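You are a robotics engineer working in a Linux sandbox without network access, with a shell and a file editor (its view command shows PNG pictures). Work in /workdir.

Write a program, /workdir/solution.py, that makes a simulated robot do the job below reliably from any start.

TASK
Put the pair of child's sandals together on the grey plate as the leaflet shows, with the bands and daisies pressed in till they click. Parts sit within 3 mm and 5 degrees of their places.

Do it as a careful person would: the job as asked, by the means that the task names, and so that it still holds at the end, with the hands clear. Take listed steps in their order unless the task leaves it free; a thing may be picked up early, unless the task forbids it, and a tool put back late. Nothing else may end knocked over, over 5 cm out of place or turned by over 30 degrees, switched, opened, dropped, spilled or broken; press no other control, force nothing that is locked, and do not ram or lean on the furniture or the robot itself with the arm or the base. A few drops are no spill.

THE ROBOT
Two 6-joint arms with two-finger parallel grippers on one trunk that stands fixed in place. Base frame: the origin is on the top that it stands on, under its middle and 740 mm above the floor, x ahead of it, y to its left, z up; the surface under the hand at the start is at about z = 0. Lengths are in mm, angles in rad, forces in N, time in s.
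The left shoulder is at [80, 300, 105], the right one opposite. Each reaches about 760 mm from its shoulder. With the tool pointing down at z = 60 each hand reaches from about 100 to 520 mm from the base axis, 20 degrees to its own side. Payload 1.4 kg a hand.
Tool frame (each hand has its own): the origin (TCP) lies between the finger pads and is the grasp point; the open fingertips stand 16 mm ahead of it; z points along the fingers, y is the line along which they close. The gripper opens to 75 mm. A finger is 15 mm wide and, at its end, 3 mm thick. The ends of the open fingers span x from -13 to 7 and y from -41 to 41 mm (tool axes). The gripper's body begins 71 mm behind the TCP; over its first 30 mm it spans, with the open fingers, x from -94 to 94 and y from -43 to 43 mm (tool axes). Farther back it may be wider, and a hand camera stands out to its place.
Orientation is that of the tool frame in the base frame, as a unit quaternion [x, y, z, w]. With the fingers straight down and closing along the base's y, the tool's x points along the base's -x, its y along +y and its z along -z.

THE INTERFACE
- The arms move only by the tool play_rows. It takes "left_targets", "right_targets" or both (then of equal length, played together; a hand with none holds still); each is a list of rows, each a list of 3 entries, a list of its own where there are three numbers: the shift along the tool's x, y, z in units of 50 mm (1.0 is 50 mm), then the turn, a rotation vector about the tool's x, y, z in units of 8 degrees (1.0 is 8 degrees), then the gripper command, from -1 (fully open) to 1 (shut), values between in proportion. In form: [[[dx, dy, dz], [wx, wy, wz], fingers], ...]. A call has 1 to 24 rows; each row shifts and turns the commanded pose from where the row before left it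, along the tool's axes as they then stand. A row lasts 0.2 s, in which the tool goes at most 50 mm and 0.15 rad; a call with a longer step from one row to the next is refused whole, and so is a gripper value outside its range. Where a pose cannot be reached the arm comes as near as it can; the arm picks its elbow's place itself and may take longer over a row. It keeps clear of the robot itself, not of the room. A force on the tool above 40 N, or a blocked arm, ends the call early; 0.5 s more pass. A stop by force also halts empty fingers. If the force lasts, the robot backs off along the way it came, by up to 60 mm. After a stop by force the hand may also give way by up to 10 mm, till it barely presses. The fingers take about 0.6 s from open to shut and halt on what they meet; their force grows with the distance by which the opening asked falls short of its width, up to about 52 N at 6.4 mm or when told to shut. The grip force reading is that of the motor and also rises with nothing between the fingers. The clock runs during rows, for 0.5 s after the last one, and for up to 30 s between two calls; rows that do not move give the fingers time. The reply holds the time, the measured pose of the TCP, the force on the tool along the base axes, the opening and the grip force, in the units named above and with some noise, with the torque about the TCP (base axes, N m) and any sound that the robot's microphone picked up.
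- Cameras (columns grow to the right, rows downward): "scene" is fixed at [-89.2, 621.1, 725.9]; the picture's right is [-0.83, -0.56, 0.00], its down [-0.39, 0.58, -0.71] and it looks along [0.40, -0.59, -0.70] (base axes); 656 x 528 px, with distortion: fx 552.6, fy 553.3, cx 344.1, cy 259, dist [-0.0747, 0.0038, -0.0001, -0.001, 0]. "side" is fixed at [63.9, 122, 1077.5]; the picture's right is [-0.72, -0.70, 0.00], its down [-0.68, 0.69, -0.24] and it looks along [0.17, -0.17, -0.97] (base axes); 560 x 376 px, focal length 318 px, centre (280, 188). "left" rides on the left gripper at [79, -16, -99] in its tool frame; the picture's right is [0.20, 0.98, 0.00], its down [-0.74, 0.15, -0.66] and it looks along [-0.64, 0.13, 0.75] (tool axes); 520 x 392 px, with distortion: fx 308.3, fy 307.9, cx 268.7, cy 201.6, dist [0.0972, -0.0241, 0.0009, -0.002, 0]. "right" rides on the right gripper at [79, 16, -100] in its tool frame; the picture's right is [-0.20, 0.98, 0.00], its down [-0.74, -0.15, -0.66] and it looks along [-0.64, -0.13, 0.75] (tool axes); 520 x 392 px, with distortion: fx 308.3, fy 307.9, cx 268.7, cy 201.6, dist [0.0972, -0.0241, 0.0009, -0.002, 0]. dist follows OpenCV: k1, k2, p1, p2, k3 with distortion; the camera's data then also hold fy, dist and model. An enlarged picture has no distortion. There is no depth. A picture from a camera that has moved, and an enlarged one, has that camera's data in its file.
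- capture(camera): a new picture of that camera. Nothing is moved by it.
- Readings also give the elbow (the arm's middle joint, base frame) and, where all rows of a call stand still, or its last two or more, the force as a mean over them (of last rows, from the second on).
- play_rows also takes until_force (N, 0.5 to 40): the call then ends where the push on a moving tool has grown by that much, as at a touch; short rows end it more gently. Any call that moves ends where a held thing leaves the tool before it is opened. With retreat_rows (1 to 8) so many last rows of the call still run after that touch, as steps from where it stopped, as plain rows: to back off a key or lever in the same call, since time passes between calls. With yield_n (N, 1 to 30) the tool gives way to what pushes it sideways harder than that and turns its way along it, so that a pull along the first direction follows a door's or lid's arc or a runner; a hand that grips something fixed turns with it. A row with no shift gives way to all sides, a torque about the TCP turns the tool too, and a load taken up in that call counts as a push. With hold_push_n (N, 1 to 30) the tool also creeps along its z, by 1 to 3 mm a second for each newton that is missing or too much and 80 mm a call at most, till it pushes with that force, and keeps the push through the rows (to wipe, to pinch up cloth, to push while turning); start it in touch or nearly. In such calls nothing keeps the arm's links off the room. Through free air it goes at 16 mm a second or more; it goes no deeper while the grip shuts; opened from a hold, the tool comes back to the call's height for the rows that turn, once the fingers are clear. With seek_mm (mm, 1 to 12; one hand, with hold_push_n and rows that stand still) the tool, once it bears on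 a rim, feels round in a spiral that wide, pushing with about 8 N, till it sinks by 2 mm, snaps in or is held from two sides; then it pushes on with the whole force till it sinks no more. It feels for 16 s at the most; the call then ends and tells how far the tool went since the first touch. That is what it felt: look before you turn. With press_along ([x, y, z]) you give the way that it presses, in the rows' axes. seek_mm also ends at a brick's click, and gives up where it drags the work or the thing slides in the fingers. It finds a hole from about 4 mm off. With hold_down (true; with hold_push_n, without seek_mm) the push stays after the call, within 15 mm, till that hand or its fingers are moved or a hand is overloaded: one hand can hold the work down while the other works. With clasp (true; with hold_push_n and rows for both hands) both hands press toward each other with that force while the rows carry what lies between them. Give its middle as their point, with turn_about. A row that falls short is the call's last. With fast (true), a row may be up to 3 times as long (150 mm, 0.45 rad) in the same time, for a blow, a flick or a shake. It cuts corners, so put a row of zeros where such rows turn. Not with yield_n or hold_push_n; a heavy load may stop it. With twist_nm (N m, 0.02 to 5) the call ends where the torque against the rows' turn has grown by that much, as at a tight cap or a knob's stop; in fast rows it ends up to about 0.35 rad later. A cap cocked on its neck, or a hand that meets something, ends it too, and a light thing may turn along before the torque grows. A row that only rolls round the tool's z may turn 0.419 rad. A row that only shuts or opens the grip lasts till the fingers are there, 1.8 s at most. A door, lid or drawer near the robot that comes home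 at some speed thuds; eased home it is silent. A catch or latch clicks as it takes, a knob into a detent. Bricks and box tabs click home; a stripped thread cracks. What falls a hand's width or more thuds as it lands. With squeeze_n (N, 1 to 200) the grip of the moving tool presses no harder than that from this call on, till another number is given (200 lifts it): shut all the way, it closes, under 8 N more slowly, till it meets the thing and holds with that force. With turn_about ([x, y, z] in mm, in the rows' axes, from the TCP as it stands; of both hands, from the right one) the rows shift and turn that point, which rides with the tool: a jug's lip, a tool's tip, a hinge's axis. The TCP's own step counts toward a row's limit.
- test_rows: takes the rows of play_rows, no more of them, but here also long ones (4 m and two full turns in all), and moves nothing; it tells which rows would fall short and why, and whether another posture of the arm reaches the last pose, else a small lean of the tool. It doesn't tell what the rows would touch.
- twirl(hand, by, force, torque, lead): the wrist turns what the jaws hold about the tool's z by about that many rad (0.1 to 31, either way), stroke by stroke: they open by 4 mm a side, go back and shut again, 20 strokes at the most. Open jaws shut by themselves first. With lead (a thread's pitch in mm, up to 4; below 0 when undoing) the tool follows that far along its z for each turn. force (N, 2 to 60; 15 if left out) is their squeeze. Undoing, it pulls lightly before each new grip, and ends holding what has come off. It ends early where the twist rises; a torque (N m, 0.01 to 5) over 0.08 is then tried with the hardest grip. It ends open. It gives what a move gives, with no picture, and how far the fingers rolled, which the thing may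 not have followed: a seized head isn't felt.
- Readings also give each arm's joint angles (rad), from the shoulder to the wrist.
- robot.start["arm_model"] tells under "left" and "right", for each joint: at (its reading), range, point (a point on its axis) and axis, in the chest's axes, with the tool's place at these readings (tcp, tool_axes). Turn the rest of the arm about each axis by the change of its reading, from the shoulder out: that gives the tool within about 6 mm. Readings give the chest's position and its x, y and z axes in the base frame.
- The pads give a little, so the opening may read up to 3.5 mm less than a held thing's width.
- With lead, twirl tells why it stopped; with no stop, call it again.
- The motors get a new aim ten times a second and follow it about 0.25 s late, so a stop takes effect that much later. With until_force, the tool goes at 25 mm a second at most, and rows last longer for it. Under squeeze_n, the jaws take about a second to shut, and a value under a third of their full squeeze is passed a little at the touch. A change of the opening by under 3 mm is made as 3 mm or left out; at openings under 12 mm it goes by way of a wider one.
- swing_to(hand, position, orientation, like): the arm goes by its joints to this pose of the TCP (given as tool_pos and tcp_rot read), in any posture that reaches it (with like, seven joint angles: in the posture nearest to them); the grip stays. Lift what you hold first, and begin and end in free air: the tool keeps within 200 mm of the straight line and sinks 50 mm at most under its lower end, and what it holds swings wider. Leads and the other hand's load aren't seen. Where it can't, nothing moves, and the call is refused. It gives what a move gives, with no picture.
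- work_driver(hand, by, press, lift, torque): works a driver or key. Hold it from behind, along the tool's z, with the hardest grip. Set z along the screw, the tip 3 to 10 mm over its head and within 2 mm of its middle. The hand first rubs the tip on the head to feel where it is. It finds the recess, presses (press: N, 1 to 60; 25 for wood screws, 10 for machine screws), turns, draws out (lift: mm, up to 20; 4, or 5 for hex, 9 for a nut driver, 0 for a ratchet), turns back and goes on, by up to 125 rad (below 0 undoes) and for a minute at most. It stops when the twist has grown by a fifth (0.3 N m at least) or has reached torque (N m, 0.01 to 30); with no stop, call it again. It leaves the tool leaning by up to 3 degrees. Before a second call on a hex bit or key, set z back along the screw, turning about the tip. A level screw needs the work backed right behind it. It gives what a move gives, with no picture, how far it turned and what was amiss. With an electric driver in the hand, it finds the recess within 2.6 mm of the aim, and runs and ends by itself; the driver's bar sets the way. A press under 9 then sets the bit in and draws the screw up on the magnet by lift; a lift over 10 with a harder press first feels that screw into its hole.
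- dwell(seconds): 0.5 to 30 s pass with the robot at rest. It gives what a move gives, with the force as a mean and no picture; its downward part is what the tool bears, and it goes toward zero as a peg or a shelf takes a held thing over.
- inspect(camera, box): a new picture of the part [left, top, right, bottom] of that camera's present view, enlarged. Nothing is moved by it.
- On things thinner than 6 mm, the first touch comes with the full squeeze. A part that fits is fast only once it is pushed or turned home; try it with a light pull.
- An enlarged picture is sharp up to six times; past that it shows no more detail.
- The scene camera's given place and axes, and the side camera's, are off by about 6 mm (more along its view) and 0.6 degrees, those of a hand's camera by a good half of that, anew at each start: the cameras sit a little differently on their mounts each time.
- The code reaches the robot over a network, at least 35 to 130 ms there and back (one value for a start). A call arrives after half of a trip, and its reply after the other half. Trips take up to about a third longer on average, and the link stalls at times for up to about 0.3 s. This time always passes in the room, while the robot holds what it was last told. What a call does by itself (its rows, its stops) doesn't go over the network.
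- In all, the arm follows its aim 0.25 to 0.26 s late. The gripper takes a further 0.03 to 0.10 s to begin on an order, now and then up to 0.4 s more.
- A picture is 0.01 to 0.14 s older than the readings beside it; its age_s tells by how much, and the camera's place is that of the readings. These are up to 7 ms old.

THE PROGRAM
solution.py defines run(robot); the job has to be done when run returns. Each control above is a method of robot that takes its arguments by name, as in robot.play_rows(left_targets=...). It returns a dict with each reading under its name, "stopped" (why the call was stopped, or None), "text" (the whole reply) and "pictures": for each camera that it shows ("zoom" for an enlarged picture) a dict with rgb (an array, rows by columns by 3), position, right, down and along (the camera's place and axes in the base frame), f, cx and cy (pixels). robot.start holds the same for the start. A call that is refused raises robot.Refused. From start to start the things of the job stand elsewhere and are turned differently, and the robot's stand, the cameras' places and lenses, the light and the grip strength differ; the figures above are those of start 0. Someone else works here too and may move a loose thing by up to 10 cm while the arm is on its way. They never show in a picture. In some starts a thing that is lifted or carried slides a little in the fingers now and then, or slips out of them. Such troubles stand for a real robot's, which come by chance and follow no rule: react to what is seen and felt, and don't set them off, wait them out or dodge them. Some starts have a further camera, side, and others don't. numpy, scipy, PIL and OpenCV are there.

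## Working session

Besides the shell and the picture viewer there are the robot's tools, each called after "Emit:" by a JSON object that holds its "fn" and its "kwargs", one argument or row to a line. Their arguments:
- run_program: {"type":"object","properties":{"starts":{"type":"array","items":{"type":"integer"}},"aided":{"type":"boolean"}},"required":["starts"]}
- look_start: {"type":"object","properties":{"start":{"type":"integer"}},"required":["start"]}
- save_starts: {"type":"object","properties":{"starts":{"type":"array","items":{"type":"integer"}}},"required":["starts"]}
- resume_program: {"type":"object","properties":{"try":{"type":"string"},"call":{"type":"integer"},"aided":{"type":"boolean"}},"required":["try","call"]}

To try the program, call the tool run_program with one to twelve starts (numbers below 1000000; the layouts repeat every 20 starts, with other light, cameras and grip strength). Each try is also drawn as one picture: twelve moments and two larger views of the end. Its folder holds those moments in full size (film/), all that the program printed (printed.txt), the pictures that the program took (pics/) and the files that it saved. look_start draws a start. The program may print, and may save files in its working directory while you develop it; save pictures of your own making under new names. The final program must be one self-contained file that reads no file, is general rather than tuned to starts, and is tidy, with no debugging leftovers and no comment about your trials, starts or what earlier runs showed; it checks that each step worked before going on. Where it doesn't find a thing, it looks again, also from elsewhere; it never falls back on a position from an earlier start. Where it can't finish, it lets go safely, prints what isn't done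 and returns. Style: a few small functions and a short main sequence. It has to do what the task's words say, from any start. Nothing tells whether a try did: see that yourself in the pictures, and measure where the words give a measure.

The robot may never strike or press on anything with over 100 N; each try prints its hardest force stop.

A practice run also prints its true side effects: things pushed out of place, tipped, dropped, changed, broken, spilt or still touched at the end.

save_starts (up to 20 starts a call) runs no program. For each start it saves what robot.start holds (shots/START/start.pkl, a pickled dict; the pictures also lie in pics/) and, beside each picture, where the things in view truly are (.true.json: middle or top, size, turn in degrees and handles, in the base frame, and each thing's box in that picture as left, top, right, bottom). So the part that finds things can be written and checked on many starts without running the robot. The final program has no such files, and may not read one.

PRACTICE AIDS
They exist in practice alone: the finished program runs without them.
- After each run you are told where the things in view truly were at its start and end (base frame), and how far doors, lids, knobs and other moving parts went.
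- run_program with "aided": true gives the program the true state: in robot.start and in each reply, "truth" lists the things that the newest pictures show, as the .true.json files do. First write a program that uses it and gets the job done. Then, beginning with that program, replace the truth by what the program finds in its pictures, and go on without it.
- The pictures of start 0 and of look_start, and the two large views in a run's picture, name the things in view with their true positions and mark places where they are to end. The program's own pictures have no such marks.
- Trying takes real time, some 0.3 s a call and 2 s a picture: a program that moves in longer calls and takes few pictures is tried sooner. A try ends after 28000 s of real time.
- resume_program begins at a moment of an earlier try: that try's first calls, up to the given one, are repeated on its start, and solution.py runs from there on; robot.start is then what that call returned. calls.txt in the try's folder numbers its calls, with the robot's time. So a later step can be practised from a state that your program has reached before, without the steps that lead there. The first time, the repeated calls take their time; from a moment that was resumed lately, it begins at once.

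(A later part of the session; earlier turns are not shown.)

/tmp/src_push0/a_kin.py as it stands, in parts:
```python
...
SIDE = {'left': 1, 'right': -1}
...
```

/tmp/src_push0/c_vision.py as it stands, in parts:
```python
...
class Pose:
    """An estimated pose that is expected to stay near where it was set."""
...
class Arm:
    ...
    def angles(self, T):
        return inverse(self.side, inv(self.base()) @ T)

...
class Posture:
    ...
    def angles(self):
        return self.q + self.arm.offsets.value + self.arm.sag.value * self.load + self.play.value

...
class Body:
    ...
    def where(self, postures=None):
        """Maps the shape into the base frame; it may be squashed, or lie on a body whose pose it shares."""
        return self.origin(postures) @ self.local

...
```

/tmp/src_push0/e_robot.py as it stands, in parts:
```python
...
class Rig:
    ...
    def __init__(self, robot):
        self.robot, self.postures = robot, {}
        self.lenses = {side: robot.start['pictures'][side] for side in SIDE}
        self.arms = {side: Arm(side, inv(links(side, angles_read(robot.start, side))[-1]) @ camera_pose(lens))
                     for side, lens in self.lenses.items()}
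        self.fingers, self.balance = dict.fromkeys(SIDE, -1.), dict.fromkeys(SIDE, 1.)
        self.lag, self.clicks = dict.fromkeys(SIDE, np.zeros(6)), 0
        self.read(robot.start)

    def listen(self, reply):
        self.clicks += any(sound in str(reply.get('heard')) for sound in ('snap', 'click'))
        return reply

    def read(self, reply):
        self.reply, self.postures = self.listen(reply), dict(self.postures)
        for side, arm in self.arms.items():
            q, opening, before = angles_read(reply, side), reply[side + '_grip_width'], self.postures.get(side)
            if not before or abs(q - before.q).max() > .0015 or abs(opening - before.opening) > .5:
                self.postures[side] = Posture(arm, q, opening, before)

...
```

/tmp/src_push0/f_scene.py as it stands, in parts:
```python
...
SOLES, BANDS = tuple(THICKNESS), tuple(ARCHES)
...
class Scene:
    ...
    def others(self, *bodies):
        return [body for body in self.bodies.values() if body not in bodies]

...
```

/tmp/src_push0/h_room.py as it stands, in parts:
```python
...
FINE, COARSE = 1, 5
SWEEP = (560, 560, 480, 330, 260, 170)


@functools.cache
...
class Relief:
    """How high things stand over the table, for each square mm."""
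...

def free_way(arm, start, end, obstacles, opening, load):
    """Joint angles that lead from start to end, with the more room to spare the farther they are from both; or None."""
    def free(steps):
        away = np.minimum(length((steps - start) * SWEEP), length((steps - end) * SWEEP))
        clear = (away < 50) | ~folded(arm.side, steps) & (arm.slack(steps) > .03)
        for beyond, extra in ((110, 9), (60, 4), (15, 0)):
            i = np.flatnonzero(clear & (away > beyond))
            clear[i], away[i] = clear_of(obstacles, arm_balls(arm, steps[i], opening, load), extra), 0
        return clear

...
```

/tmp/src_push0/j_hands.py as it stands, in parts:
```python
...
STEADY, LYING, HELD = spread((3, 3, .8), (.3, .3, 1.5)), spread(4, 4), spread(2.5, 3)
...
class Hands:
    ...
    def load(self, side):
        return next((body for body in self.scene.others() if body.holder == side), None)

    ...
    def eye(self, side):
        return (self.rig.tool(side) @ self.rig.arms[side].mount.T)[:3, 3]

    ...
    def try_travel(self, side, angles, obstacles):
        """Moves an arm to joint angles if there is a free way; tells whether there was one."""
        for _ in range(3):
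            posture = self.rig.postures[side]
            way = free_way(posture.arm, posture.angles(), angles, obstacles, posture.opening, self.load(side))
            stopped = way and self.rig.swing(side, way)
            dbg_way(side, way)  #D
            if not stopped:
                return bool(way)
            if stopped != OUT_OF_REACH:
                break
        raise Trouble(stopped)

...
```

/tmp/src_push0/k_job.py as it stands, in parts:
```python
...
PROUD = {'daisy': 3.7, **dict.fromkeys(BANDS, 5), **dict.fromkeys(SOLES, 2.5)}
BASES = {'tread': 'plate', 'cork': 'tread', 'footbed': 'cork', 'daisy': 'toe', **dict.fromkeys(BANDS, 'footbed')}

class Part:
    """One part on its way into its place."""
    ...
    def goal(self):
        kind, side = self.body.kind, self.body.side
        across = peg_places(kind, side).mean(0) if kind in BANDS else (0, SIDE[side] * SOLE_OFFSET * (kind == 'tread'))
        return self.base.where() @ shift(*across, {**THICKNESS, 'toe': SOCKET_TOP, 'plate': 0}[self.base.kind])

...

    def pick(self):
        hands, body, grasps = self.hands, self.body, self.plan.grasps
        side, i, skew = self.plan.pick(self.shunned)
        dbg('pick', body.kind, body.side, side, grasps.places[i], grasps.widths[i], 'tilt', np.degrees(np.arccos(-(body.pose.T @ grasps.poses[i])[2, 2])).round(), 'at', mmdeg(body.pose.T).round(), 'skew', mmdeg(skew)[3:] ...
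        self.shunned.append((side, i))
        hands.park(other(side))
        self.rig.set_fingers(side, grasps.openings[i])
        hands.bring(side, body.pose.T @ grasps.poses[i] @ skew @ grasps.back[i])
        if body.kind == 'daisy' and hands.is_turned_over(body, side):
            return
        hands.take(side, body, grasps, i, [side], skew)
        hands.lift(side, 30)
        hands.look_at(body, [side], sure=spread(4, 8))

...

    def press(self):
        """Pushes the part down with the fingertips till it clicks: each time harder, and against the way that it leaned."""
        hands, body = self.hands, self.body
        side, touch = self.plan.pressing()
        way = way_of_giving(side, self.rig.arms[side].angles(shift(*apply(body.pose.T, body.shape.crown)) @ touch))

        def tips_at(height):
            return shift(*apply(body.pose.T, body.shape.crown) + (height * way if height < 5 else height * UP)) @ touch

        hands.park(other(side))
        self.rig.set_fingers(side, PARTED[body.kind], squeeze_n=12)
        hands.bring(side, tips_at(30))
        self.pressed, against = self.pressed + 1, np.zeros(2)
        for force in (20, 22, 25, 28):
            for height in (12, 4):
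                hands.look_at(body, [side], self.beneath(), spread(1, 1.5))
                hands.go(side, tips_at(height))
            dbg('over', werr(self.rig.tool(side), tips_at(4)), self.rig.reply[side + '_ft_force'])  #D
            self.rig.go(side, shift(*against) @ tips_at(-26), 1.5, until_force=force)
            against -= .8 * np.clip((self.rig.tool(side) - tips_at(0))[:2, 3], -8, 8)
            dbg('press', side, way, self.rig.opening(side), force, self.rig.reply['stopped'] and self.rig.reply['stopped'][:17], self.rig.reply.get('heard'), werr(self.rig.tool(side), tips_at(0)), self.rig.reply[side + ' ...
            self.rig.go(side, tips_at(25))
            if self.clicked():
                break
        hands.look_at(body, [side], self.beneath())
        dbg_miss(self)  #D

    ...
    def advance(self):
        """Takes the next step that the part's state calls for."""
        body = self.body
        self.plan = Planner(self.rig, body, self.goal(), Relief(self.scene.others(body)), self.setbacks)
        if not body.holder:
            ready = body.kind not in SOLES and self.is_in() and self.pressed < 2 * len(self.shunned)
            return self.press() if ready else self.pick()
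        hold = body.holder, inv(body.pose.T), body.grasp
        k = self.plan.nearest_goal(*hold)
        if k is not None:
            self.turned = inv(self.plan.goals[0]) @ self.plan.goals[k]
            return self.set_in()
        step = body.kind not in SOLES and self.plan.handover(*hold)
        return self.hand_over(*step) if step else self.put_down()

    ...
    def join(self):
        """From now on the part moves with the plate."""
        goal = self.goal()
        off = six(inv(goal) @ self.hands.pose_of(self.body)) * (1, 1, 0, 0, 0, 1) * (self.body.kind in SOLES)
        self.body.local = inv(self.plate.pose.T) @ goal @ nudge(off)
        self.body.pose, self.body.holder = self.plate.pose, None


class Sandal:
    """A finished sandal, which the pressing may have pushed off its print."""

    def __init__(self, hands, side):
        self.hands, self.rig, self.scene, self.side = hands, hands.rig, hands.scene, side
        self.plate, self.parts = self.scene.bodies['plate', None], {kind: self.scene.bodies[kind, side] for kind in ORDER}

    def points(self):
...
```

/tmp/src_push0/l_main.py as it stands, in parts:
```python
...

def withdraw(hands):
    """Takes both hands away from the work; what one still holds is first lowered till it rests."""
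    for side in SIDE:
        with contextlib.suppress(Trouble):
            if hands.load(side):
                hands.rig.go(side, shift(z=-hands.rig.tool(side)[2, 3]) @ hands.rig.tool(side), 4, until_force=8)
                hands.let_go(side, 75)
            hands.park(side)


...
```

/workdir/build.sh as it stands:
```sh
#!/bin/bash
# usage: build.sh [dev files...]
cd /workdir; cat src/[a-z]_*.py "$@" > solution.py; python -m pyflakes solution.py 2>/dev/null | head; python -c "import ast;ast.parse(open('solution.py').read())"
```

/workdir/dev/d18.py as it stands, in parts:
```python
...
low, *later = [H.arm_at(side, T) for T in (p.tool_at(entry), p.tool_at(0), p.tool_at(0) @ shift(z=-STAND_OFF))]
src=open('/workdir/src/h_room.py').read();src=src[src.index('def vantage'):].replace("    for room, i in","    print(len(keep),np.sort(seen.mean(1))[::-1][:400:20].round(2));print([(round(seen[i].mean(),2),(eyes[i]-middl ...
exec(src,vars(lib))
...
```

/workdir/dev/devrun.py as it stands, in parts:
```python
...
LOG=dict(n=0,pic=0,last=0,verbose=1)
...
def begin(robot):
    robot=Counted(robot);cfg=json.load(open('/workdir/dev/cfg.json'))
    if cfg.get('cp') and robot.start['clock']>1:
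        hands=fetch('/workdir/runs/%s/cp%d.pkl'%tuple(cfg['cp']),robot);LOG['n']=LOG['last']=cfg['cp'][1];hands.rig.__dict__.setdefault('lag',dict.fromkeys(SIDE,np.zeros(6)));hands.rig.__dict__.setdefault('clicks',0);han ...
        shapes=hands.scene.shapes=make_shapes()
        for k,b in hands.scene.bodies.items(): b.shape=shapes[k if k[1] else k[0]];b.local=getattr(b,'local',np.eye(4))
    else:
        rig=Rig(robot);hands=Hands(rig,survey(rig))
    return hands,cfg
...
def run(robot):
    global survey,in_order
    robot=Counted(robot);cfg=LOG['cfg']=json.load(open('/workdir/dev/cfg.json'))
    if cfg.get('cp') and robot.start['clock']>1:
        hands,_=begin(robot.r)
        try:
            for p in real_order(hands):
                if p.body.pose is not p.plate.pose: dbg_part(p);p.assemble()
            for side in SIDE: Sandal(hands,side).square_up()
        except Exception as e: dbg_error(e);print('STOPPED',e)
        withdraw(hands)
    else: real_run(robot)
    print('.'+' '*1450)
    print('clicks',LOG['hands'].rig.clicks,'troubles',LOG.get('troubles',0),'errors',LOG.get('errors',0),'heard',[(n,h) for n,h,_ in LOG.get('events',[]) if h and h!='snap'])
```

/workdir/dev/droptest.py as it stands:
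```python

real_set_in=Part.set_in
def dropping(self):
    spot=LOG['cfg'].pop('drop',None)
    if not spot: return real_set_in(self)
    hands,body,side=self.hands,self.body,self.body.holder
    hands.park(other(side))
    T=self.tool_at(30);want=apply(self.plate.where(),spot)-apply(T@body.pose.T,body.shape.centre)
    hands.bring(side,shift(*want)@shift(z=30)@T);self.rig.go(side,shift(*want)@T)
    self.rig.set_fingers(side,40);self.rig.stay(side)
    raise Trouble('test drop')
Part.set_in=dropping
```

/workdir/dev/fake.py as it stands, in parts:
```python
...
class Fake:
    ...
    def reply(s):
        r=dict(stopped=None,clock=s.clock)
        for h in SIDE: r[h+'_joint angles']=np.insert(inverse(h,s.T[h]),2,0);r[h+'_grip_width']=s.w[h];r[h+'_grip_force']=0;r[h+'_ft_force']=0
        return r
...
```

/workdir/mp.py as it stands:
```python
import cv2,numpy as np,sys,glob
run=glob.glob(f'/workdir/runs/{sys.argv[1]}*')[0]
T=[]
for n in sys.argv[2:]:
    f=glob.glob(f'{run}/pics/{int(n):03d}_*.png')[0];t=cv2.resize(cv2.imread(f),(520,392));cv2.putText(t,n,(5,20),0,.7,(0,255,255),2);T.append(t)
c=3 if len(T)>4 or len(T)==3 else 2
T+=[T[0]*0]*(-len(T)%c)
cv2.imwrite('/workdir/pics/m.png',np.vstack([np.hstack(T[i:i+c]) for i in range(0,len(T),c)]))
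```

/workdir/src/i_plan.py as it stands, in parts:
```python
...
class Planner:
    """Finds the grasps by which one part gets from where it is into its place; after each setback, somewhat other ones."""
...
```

View /workdir/pics/m.png

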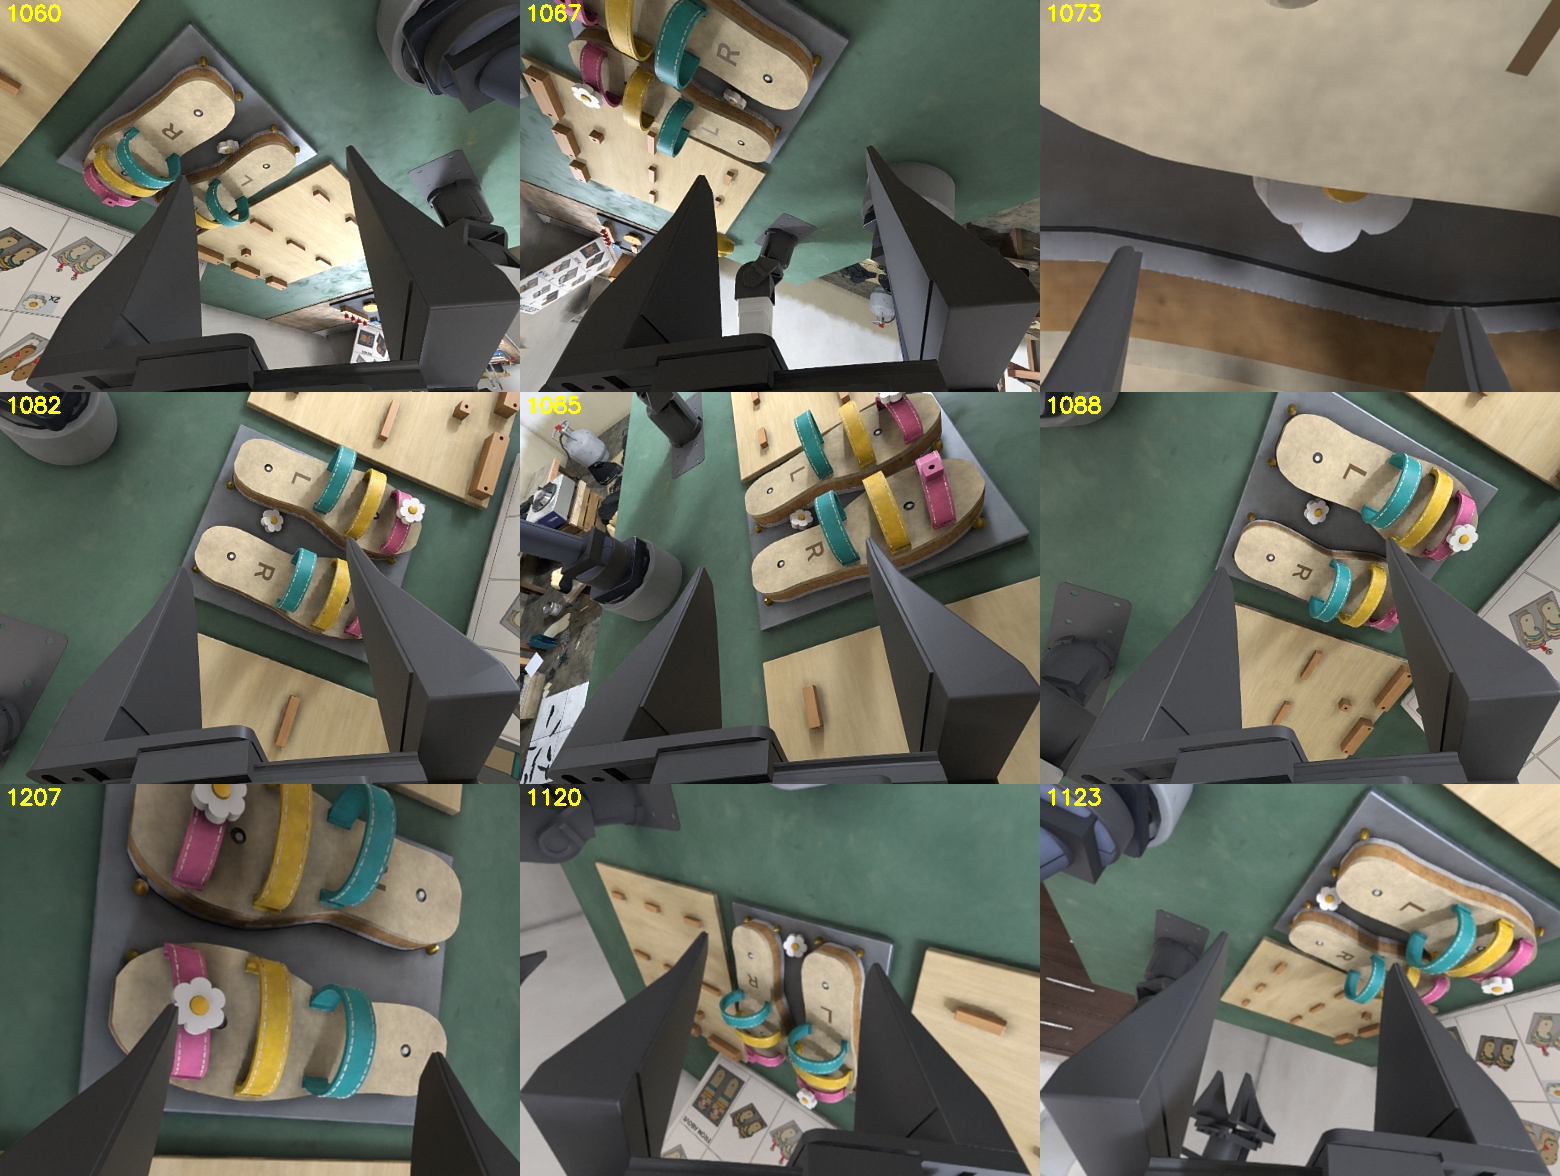

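```bash
cd /workdir && python - <<'E'
p='src/e_robot.py';s=open(p).read()
s=s.replace("self.lag, self.clicks = dict.fromkeys(SIDE, np.zeros(6)), 0","self.lag, self.clicks, self.pops = dict.fromkeys(SIDE, np.zeros(6)), 0, 0")
s=s.replace("""for sound in ('snap', 'click'))
""","""for sound in ('snap', 'click'))
        self.pops += 'pop' in str(reply.get('heard'))
""")
open(p,'w').write(s)
p='src/k_job.py';s=open(p).read()
s=s.replace("    def press(self):","    def press(self, forces=(20, 22, 25, 28)):").replace("for force in (20, 22, 25, 28):","for force in forces:")
s=s.replace("""        body = self.body
        self.plan = Planner(self.rig, body, self.goal(), Relief(self.scene.others(body)), self.setbacks)
""","""        body = self.body
        self.make_plan()
""").replace("""    def pick(self):
        hands, body, grasps""","""    def make_plan(self):
        self.plan = Planner(self.rig, self.body, self.goal(), Relief(self.scene.others(self.body)), self.setbacks)

    def pick(self):
        hands, body, grasps""")
s=s.replace("""        self.body.pose, self.body.holder = self.plate.pose, None
""","""        self.body.pose, self.body.holder = self.plate.pose, None

    def press_again(self):
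        body, self.clicks_before = self.body, self.rig.clicks
        body.pose, body.local, self.turned = Pose(body.where(), HELD), np.eye(4), np.eye(4)
        with contextlib.suppress(Trouble):
            self.make_plan()
            self.press((22, 25))
        self.join()
""")
open(p,'w').write(s)
p='src/l_main.py';s=open(p).read()
s=s.replace("""def withdraw(hands):""",'''def make_fast(hands):
    """If something was heard to pop out, presses on the bands and daisies till as many have clicked in again."""
    def all_fast():
        return hands.rig.clicks - hands.rig.pops >= CLICKS

    for kind, side in itertools.product(('instep', 'middle', 'daisy'), SIDE):
        if not all_fast():
            Part(hands, kind, side).press_again()
    if not all_fast():
        print('A band or a daisy may have come loose again.')


def withdraw(hands):''').replace("""        for side in SIDE:
            Sandal(""","""        make_fast(hands)
        for side in SIDE:
            Sandal(""")
open(p,'w').write(s)
p='src/k_job.py';s=open(p).read()
s=s.replace("BASES = {","CLICKS = 2 * (len(BANDS) + 1)\nBASES = {",1);open(p,'w').write(s)
p='dev/devrun.py';s=open(p).read()
s=s.replace("hands.rig.__dict__.setdefault('clicks',0);","hands.rig.__dict__.setdefault('clicks',0);hands.rig.__dict__.setdefault('pops',0);").replace("            for side in SIDE: Sandal","            make_fast(hands)\n            for side in SIDE: Sandal");open(p,'w').write(s)
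E
./build.sh dev/tail.py dev/devrun.py dev/droptest.py
```

```text
(no output)
```

Emit:
{"fn": "resume_program", "kwargs": {
  "try": "053_start104",
  "call": 850
}}

```text
start 104: the program ran to its end; ended at 1304 s after 174 calls; force stops 0; side effects: none; picture: runs/060_start104/film.png
truly, at the start (base frame, mm): sandal assembly plate middle [280.0, -25.0, 8.0], turned -90.0 degrees; left sandal tread middle [205.0, 102.0, 25.0], turned 149.0 degrees; left cork platform middle [273.0, 251.0, 23.0], turned 0.0 degrees; left footbed middle [274.0, 351.0, 19.0], turned 0.0 degrees; right sandal tread middle [304.0, -161.0, 26.0], turned 173.0 degrees; right cork platform middle [273.0, -307.0, 23.0], turned 0.0 degrees; right footbed middle [273.0, -407.0, 19.0], turned 0.0 degrees; instep band middle [480.0, 411.0, 8.0], turned 42.0 degrees; middle band middle [451.0, 145.0, 32.0], turned 0.0 degrees; left toe band middle [451.0, 255.0, 31.0], turned 0.0 degrees; daisy stud middle [388.0, 167.0, 15.0], turned 93.0 degrees; instep band middle [451.0, -418.0, 40.0], turned 0.0 degrees; middle band middle [451.0, -203.0, 32.0], turned 0.0 degrees; right toe band middle [412.0, -328.0, 16.0], turned -64.0 degrees; daisy stud middle [409.0, -443.0, 15.0], turned -144.0 degrees; right sandal parts board middle [315.0, -308.0, 11.0], turned -90.0 degrees
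truly, at the end (base frame, mm): sandal assembly plate middle [280.0, -25.0, 8.0], turned -90.0 degrees; left sandal tread middle [280.0, 26.0, 21.0], turned 0.0 degrees; left cork platform middle [280.0, 26.0, 21.0], turned 0.0 degrees; left footbed middle [280.0, 26.0, 31.0], turned 0.0 degrees; right sandal tread middle [280.0, -76.0, 21.0], turned 0.0 degrees; right cork platform middle [280.0, -76.0, 21.0], turned 0.0 degrees; right footbed middle [279.0, -76.0, 31.0], turned 0.0 degrees; instep band middle [273.0, 30.0, 51.0], turned 0.0 degrees; middle band middle [313.0, 27.0, 43.0], turned 0.0 degrees; left toe band middle [352.0, 24.0, 42.0], turned 0.0 degrees; daisy stud middle [352.0, 24.0, 64.0], turned 150.0 degrees; instep band middle [274.0, -80.0, 51.0], turned 0.0 degrees; middle band middle [314.0, -77.0, 43.0], turned -180.0 degrees; right toe band middle [352.0, -74.0, 42.0], turned 180.0 degrees; daisy stud middle [352.0, -75.0, 64.0], turned 89.0 degrees; duster middle [214.0, 505.0, 19.0], its own corners [[283.0, 550.0, 1.0], [262.0, 476.0, 18.0], [124.0, 454.0, 1.0], [127.0, 536.0, 11.0]], 24% lying open
0.5, -0.3, 0.2, 0.1, -0.1] | footbed 0.80/32 [0.6, -0.5, 0.4, -0.1, 0.2, -0.3] | instep 0.50/0  | middle 0.94/81  | toe 0.93/36 
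[1006] over [ 0.54 -0.49  1.06  0.03 -0.13 -0.13] [-0.4, 0.1, 2.7]
[1007] HEARD snap
[1007] press right [0.33 0.23 1.  ] 0.0 20 stopped in row 14 snap [ 0.27 -0.3  -1.41  0.57 -1.08  0.01] [-3.9, -2.8, 3.5]
[1010]  refine 21 daisy 0.92/118 [-0.4, 0.1, -0.8, -0.0, -0.0, -0.0] | footbed 0.84/34 [-0.5, 0.3, 0.2, -0.0, 0.1, 0.1] | instep 0.50/0  | middle 0.97/86  | toe 0.93/37 
[1010]    miss [ 0.2  0.1  0.4  0.4  0.4 -0.9] 0.3
[1016]  refine 22 plate 0.84/61 [0.0, 0.0, 0.0, 0.0, 0.0, 0.0] | footbed 0.81/76 [0.0, 0.0, 0.0, 0.0, 0.0, 0.0] | instep 0.79/131  | middle 0.88/128  | toe 0.90/83 
[1016] SANDAL left ['left'] [-0.7  1.  -0.   0.  -0.   0.1]
[1022]  refine 23 plate 0.93/73 [0.0, 0.0, 0.0, 0.0, 0.0, 0.0] | footbed 0.97/102 [0.0, 0.0, 0.0, 0.0, 0.0, 0.0] | instep 0.87/121  | middle 0.94/145  | toe 0.88/77 
[1022] SANDAL right ['right'] [-0.7 -1.1  0.  -0.  -0.  -0.1]
.                                                                                                                                                                                                                                                                                                                                                                                                                                                                                                                                                                                                                                                                                                                                                                                                                                                                                                                                                                                                                                                                                                                                                                                                                                                                                                                                                                                                                                                                                                          
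clicks 8 troubles 2 errors 0 heard []
```

```bash
cd /workdir; grep -E "HEARD|TROUBLE|push|pick|press|SANDAL|loose|rror" runs/060_start104/printed.txt | cut -c1-170
```

```text
[850] pick daisy right right [0. 0. 3.] 23.0 tilt 2.0 at [ 412. -440.   14.   -1.   -2.    6.] skew [0. 0. 0.] cost 0.0
[876] TROUBLE test drop None
[891] push out right [291. -20.  20.  -4. -48.  -6.] [ 311.  -25.   39.    5. -179.  -11.] [-120.   -7.]
[903]   pushed [ 0.19 -0.39 -0.95 -0.29 -0.05  0.43] None
[915] TROUBLE no grasp reaches it None
[924] push out right [294. -19.  14.  28.  -8.  -2.] [314. -24.  33.   5. 177.   8.] [-69.   4.]
[936]   pushed [ 0.75 -5.26 -0.96 -1.72 -0.07  0.54] None
[948] pick daisy right left [0. 0. 3.] 23.0 tilt 6.0 at [242. -18.  13. -20. -31. 170.] skew [-12.89   0.   -22.33] cost 2.2
[1007] HEARD snap
[1007] press right [0.33 0.23 1.  ] 0.0 20 stopped in row 14 snap [ 0.27 -0.3  -1.41  0.57 -1.08  0.01] [-3.9, -2.8, 3.5]
[1016] SANDAL left ['left'] [-0.7  1.  -0.   0.  -0.   0.1]
[1022] SANDAL right ['right'] [-0.7 -1.1  0.  -0.  -0.  -0.1]
clicks 8 troubles 2 errors 0 heard []
```

```bash
cd /workdir && sed -i "s/    raise Trouble('test drop')/    self.rig.pops+=LOG['cfg'].get('pops',0)\n    raise Trouble('test drop')/" dev/droptest.py && ./build.sh dev/tail.py dev/devrun.py dev/droptest.py; echo '{"cp":["053_start104",850],"drop":[53,-50,72],"pops":1}' > dev/cfg.json
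```

```text
(no output)
```

Emit:
{"fn": "resume_program", "kwargs": {
  "try": "053_start104",
  "call": 850
}}

```text
start 104: the program ran to its end; ended at 1846 s after 444 calls; force stops 0; side effects: none; picture: runs/061_start104/film.png
truly, at the start (base frame, mm): sandal assembly plate middle [280.0, -25.0, 8.0], turned -90.0 degrees; left sandal tread middle [205.0, 102.0, 25.0], turned 149.0 degrees; left cork platform middle [273.0, 251.0, 23.0], turned 0.0 degrees; left footbed middle [274.0, 351.0, 19.0], turned 0.0 degrees; right sandal tread middle [304.0, -161.0, 26.0], turned 173.0 degrees; right cork platform middle [273.0, -307.0, 23.0], turned 0.0 degrees; right footbed middle [273.0, -407.0, 19.0], turned 0.0 degrees; instep band middle [480.0, 411.0, 8.0], turned 42.0 degrees; middle band middle [451.0, 145.0, 32.0], turned 0.0 degrees; left toe band middle [451.0, 255.0, 31.0], turned 0.0 degrees; daisy stud middle [388.0, 167.0, 15.0], turned 93.0 degrees; instep band middle [451.0, -418.0, 40.0], turned 0.0 degrees; middle band middle [451.0, -203.0, 32.0], turned 0.0 degrees; right toe band middle [412.0, -328.0, 16.0], turned -64.0 degrees; daisy stud middle [409.0, -443.0, 15.0], turned -144.0 degrees; right sandal parts board middle [315.0, -308.0, 11.0], turned -90.0 degrees
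truly, at the end (base frame, mm): sandal assembly plate middle [280.0, -25.0, 8.0], turned -90.0 degrees; left sandal tread middle [280.0, 23.0, 21.0], turned 0.0 degrees; left cork platform middle [279.0, 23.0, 21.0], turned 0.0 degrees; left footbed middle [279.0, 23.0, 31.0], turned 0.0 degrees; right sandal tread middle [280.0, -76.0, 21.0], turned 0.0 degrees; right cork platform middle [280.0, -76.0, 21.0], turned 0.0 degrees; right footbed middle [279.0, -76.0, 31.0], turned 0.0 degrees; instep band middle [273.0, 27.0, 51.0], turned 0.0 degrees; middle band middle [313.0, 23.0, 43.0], turned 0.0 degrees; left toe band middle [352.0, 20.0, 42.0], turned -1.0 degrees; daisy stud middle [352.0, 20.0, 64.0], turned 150.0 degrees; instep band middle [273.0, -80.0, 51.0], turned 0.0 degrees; middle band middle [313.0, -77.0, 43.0], turned -180.0 degrees; right toe band middle [352.0, -74.0, 42.0], turned 180.0 degrees; daisy stud middle [316.0, -80.0, 39.0], turned 119.0 degrees; duster middle [214.0, 505.0, 19.0], its own corners [[283.0, 550.0, 1.0], [262.0, 476.0, 18.0], [124.0, 454.0, 1.0], [127.0, 536.0, 11.0]], 24% lying open
== checkpoint 850 (13, 'daisy', 'right') t=1020
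[850] pick daisy right right [0. 0. 3.] 23.0 tilt 2.0 at [ 412. -440.   14.   -1.   -2.    6.] skew [0. 0. 0.] cost 0.0
[857]  refine 1 daisy 0.97/113 [0.8, 1.9, -0.6, 0.7, 1.7, -0.0]
[860]  refine 2 daisy 0.94/115 [0.1, -0.5, -0.4, -0.3, 0.2, -0.0]
[862]   closing [ 1.44 -1.07 -0.67 -0.02 -0.19  0.13]
[864] closed in [-0.95  0.38 -0.25  0.23  0.31 -0.38] None
[866] grip right width 22.7 for 23.0 force 27.4
[869]  refine 3 daisy 0.85/70 [0.2, -0.3, 0.8, 0.0, -0.3, 0.4]
[876] TROUBLE test drop None
[981] TROUBLE it is nowhere to be seen None
[1083] TROUBLE it is nowhere to be seen None
[1186] TROUBLE it is nowhere to be seen None
[1290] TROUBLE it is nowhere to be seen None
STOPPED the right daisy could not be set in: it is nowhere to be seen
.                                                                                                                                                                                                                                                                                                                                                                                                                                                                                                                                                                                                                                                                                                                                                                                                                                                                                                                                                                                                                                                                                                                                                                                                                                                                                                                                                                                                                                                                                                          
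clicks 7 troubles 5 errors 0 heard []
```

```bash
cd /workdir; grep -E "HEARD|TROUBLE|push|pick|press|SANDAL|loose|rror" runs/061_start104/printed.txt | cut -c1-170
```

```text
[850] pick daisy right right [0. 0. 3.] 23.0 tilt 2.0 at [ 412. -440.   14.   -1.   -2.    6.] skew [0. 0. 0.] cost 0.0
[876] TROUBLE test drop None
[981] TROUBLE it is nowhere to be seen None
[1083] TROUBLE it is nowhere to be seen None
[1186] TROUBLE it is nowhere to be seen None
[1290] TROUBLE it is nowhere to be seen None
clicks 7 troubles 5 errors 0 heard []
```

```bash
cd /workdir && ls runs/061_start104/film | tr '\n' ' '; ls runs/061_start104/pics/*.png | xargs -n1 basename | sort -n | head -14 | tr '\n' ' '; python mp.py 061 $(ls runs/061_start104/pics/*.png | xargs -n1 basename | sort -n | awk -F_ '{print $1+0}' | sed -n 5,10p)
```

```text
00_1020s.png 01_1077s.png 02_1139s.png 03_1200s.png 04_1265s.png 05_1336s.png 06_1485s.png 07_1564s.png 08_1648s.png 09_1736s.png 10_1843s.png 11_1846s.png 912_zoom.png 913_zoom.png 916_zoom.png 925_zoom.png 941_right.png 945_right.png 948_right.png 954_left.png 957_left.png 960_left.png 970_left.png 973_left.png 976_left.png 979_left.png 
```

View /workdir/pics/m.png

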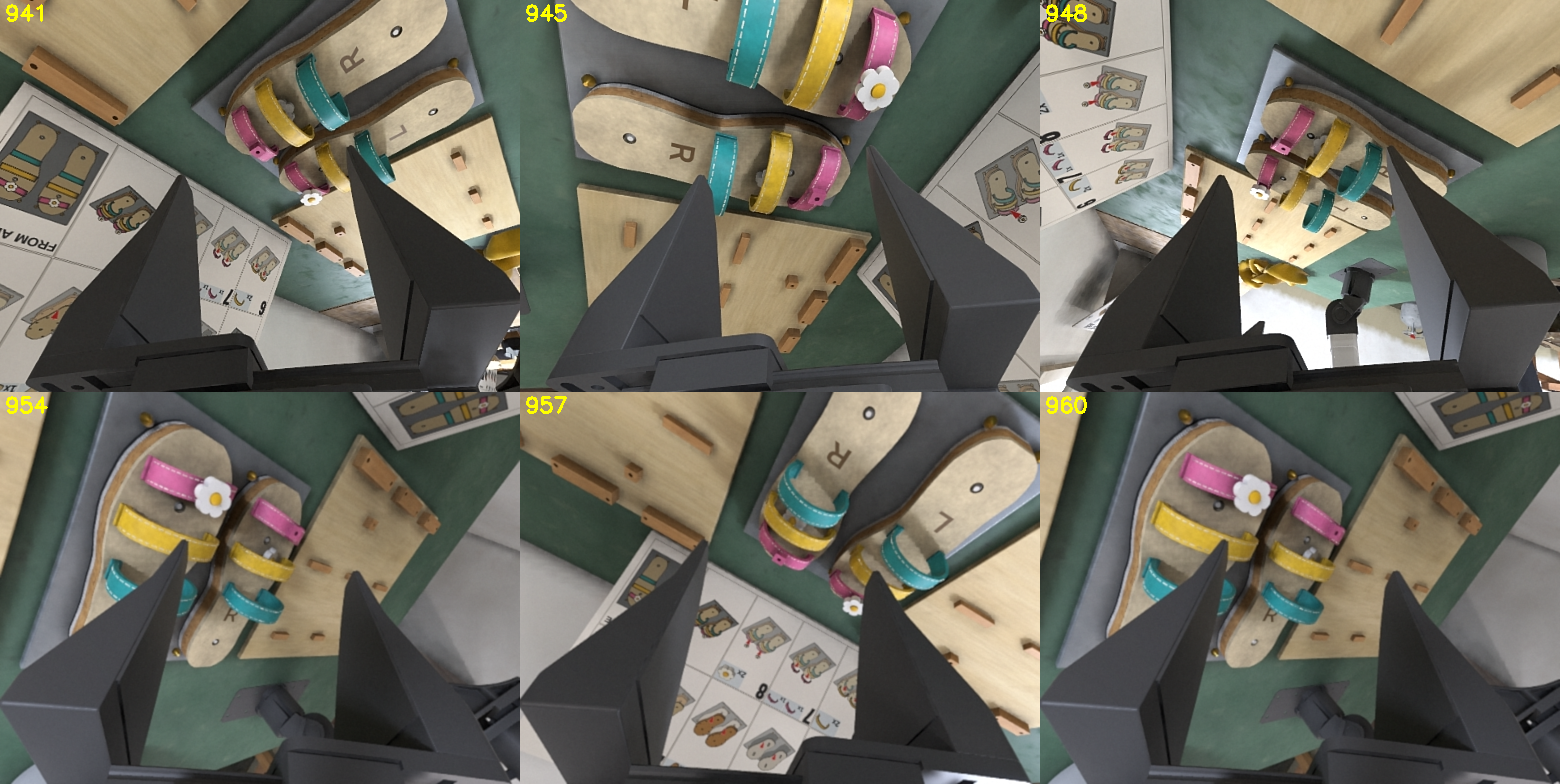

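```bash
cd /workdir && python - <<'E'
p='src/h_room.py';s=open(p).read()
s=s.replace("def free_way(arm, start, end, obstacles, opening, load):","def free_way(arm, start, end, obstacles, opening, load, margins):")
s=s.replace("for beyond, extra in ((110, 9), (60, 4), (15, 0)):","for beyond, extra in zip((160, 110, 60, 15), margins):")
s=s.replace("SWEEP = (560, 560, 480, 330, 260, 170)\n","SWEEP = (560, 560, 480, 330, 260, 170)\nMARGINS = (18, 13, 6, 0), (9, 9, 4, 0)\n")
open(p,'w').write(s)
p='src/j_hands.py';s=open(p).read()
s=s.replace("""            way = free_way(posture.arm, posture.angles(), angles, obstacles, posture.opening, self.load(side))
""","""            task = posture.arm, posture.angles(), angles, obstacles, posture.opening, self.load(side)
            way = free_way(*task, MARGINS[0]) or free_way(*task, MARGINS[1])
""")
open(p,'w').write(s)
p='dev/droptest.py';s=open(p).read()
s=s.replace("    self.rig.pops+=LOG['cfg'].get('pops',0)\n","").replace("    if not spot:","    self.rig.pops+=LOG['cfg'].pop('pops',0)\n    if not spot:")
open(p,'w').write(s)
E
grep -n "free_way(" src/*.py; ./build.sh dev/tail.py dev/devrun.py dev/droptest.py; echo '{"cp":["053_start104",850],"pops":1}' > dev/cfg.json
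```

```text
src/h_room.py:87:def free_way(arm, start, end, obstacles, opening, load, margins):
src/j_hands.py:53:            way = free_way(*task, MARGINS[0]) or free_way(*task, MARGINS[1])
```

Emit:
{"fn": "resume_program", "kwargs": {
  "try": "053_start104",
  "call": 850
}}

```text
start 104: the program ran to its end; ended at 1395 s after 277 calls; force stops 0; side effects: none; picture: runs/062_start104/film.png
truly, at the start (base frame, mm): sandal assembly plate middle [280.0, -25.0, 8.0], turned -90.0 degrees; left sandal tread middle [205.0, 102.0, 25.0], turned 149.0 degrees; left cork platform middle [273.0, 251.0, 23.0], turned 0.0 degrees; left footbed middle [274.0, 351.0, 19.0], turned 0.0 degrees; right sandal tread middle [304.0, -161.0, 26.0], turned 173.0 degrees; right cork platform middle [273.0, -307.0, 23.0], turned 0.0 degrees; right footbed middle [273.0, -407.0, 19.0], turned 0.0 degrees; instep band middle [480.0, 411.0, 8.0], turned 42.0 degrees; middle band middle [451.0, 145.0, 32.0], turned 0.0 degrees; left toe band middle [451.0, 255.0, 31.0], turned 0.0 degrees; daisy stud middle [388.0, 167.0, 15.0], turned 93.0 degrees; instep band middle [451.0, -418.0, 40.0], turned 0.0 degrees; middle band middle [451.0, -203.0, 32.0], turned 0.0 degrees; right toe band middle [412.0, -328.0, 16.0], turned -64.0 degrees; daisy stud middle [409.0, -443.0, 15.0], turned -144.0 degrees; right sandal parts board middle [315.0, -308.0, 11.0], turned -90.0 degrees
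truly, at the end (base frame, mm): sandal assembly plate middle [280.0, -25.0, 8.0], turned -90.0 degrees; left sandal tread middle [280.0, 24.0, 21.0], turned -1.0 degrees; left cork platform middle [280.0, 24.0, 21.0], turned -1.0 degrees; left footbed middle [280.0, 24.0, 31.0], turned 0.0 degrees; right sandal tread middle [280.0, -76.0, 21.0], turned 0.0 degrees; right cork platform middle [280.0, -76.0, 21.0], turned 0.0 degrees; right footbed middle [280.0, -76.0, 31.0], turned 0.0 degrees; instep band middle [274.0, 28.0, 51.0], turned 0.0 degrees; middle band middle [314.0, 24.0, 43.0], turned -1.0 degrees; left toe band middle [353.0, 22.0, 42.0], turned -1.0 degrees; daisy stud middle [353.0, 22.0, 64.0], turned 150.0 degrees; instep band middle [274.0, -80.0, 51.0], turned 0.0 degrees; middle band middle [314.0, -76.0, 43.0], turned -180.0 degrees; right toe band middle [353.0, -74.0, 42.0], turned 180.0 degrees; daisy stud middle [353.0, -74.0, 64.0], turned 90.0 degrees; duster middle [214.0, 505.0, 19.0], its own corners [[283.0, 550.0, 1.0], [262.0, 476.0, 18.0], [124.0, 454.0, 1.0], [127.0, 536.0, 11.0]], 24% lying open
/186  | toe 0.90/62 
[1103] SANDAL left ['left', 'right'] [-0.2 -1.3  0.   0.  -0.   0.3]
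[1107]  refine 50 plate 0.72/70 [0.0, 0.0, 0.0, 0.0, 0.0, 0.0] | footbed 0.76/53 [0.0, 0.0, 0.0, 0.0, 0.0, 0.0] | instep 0.88/233  | middle 0.92/186  | toe 0.90/62 
[1107] SANDAL left ['left', 'right'] [-0.5 -0.9  0.   0.  -0.   0.2]
[1111]  refine 51 plate 0.70/69 [0.0, 0.0, 0.0, 0.0, 0.0, 0.0] | footbed 0.75/52 [0.0, 0.0, 0.0, 0.0, 0.0, 0.0] | instep 0.87/229  | middle 0.91/183  | toe 0.92/63 
[1111] SANDAL left ['left', 'right'] [ 0.1 -0.3 -0.   0.   0.  -0.1]
[1119]  refine 52 plate 0.95/68 [0.0, 0.0, 0.0, 0.0, 0.0, 0.0] | footbed 0.75/82 [0.0, 0.0, 0.0, 0.0, 0.0, 0.0] | instep 0.89/128  | middle 0.87/122  | toe 0.81/81 
[1119] SANDAL left ['left'] [ 0.2 -0.5  0.   0.   0.  -0.3]
[1125]  refine 53 plate 0.92/73 [0.0, 0.0, 0.0, 0.0, 0.0, 0.0] | footbed 0.97/86 [0.0, 0.0, 0.0, 0.0, 0.0, 0.0] | instep 0.85/115  | middle 0.92/143  | toe 0.87/51 
[1125] SANDAL right ['right'] [-0.4 -0.9 -0.   0.  -0.  -0. ]
.                                                                                                                                                                                                                                                                                                                                                                                                                                                                                                                                                                                                                                                                                                                                                                                                                                                                                                                                                                                                                                                                                                                                                                                                                                                                                                                                                                                                                                                                                                          
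clicks 8 troubles 0 errors 0 heard []
```

```bash
cd /workdir; grep -E "HEARD|TROUBLE|push|pick|press|SANDAL|loose|rror|way" runs/062_start104/printed.txt | cut -c1-150
```

```text
[850] pick daisy right right [0. 0. 3.] 23.0 tilt 2.0 at [ 412. -440.   14.   -1.   -2.    6.] skew [0. 0. 0.] cost 0.0
[925] HEARD snap
[925] press right [0.33 0.24 1.  ] 0.0 20 stopped in row 14 snap [-0.14 -0.5  -1.85  0.91 -1.08 -0.16] [-4.3, -1.8, 2.0]
[940] press left [ 0.23 -0.29  1.  ] 10.8 22 stopped in row 15 None [-1.24  0.69 -1.84 -1.57 -1.18 -0.16] [-2.1, 4.1, 2.8]
[949] press left [ 0.23 -0.29  1.  ] 10.8 25 stopped in row 20 None [-0.68  0.37 -2.84 -1.71 -1.49  0.26] [-2.5, 4.1, 12.1]
[964] press right [0.31 0.29 1.  ] 10.0 22 stopped in row 14 None [-0.76 -0.84 -1.4   1.2  -1.12  0.37] [-2.9, -2.3, 4.0]
[973] press right [0.31 0.29 1.  ] 10.0 25 stopped in row 18 None [-1.37 -0.15 -3.03  1.55 -1.38 -0.01] [-1.7, -2.2, 13.3]
[988] press left [ 0.27 -0.27  1.  ] 10.8 22 stopped in row 15 None [-0.51  0.96 -2.04 -0.62 -0.89 -0.03] [-3.3, 2.9, 3.6]
[997] press left [ 0.27 -0.27  1.  ] 10.8 25 stopped in row 17 None [-0.26  0.12 -0.98 -1.54 -1.66  0.1 ] [-2.4, 3.7, 5.7]
[1012] press right [0.33 0.25 1.  ] 10.1 22 stopped in row 13 None [ 0.06 -1.33 -1.47  0.87 -0.98 -0.08] [-3.7, -2.4, 4.9]
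[1021] press right [0.33 0.25 1.  ] 10.0 25 stopped in row 15 None [-0.99  0.31 -1.96  0.76 -1.15 -0.03] [-1.6, -3.4, 7.1]
[1037] press left [ 0.26 -0.22  1.  ] 0.0 22 stopped in row 18 None [-1.04  1.35 -1.28 -1.04 -1.04 -0.09] [-4.7, 3.6, 4.5]
[1046] press left [ 0.26 -0.22  1.  ] 0.0 25 stopped in row 20 None [-0.84  0.36 -2.31 -1.64 -1.81  0.02] [-1.4, 0.8, 7.7]
[1062] press right [0.33 0.22 1.  ] 0.0 22 stopped in row 15 None [-0.96 -0.35 -0.95  0.95 -1.1   0.09] [-4.6, -3.0, 1.2]
[1071] press right [0.33 0.22 1.  ] 0.0 25 stopped in row 19 None [-1.39  0.15 -1.6   1.2  -1.62 -0.04] [-4.2, -2.9, 5.9]
A band or a daisy may have come loose again.
[1080] SANDAL left ['left'] [-1.3 -2.3  0.  -0.  -0.  -0.1]
[1084] way left 2
[1089] SANDAL left ['left', 'right'] [-0.7 -2.2  0.   0.  -0.  -0.1]
[1093] SANDAL left ['left', 'right'] [-1.  -1.9  0.  -0.  -0.   0.2]
[1099] SANDAL left ['left', 'right'] [-0.9 -1.9  0.   0.  -0.   0.4]
[1103] SANDAL left ['left', 'right'] [-0.2 -1.3  0.   0.  -0.   0.3]
[1107] SANDAL left ['left', 'right'] [-0.5 -0.9  0.   0.  -0.   0.2]
[1111] SANDAL left ['left', 'right'] [ 0.1 -0.3 -0.   0.   0.  -0.1]
[1119] SANDAL left ['left'] [ 0.2 -0.5  0.   0.   0.  -0.3]
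[1125] SANDAL right ['right'] [-0.4 -0.9 -0.   0.  -0.  -0. ]
clicks 8 troubles 0 errors 0 heard []
```

```bash
cd /workdir && ./build.sh dev/tail.py dev/devrun.py; echo '{}' > dev/cfg.json; rm -rf /tmp/src_063; cp -r src /tmp/src_063; cat chk.py; df -h /workdir | tail -1
```

```text
import sys,glob,re
for r in sys.argv[1:]:
    for d in sorted(glob.glob(f'/workdir/runs/{r}*')):
        t=open(d+'/printed.txt').read()
        print('==',d[14:],t.strip().split('\n')[-1][:100])
        for l in t.split('\n'):
            if re.search(r'TROUBLE|Stopped|STOPPED|Error|HEARD [^s]|put down|press .* None \[|in stopped in row 1 ',l): print('   ',l[:170].replace('stopped in row','row'))
/dev/vda        252G   32G   50G  39% /
```

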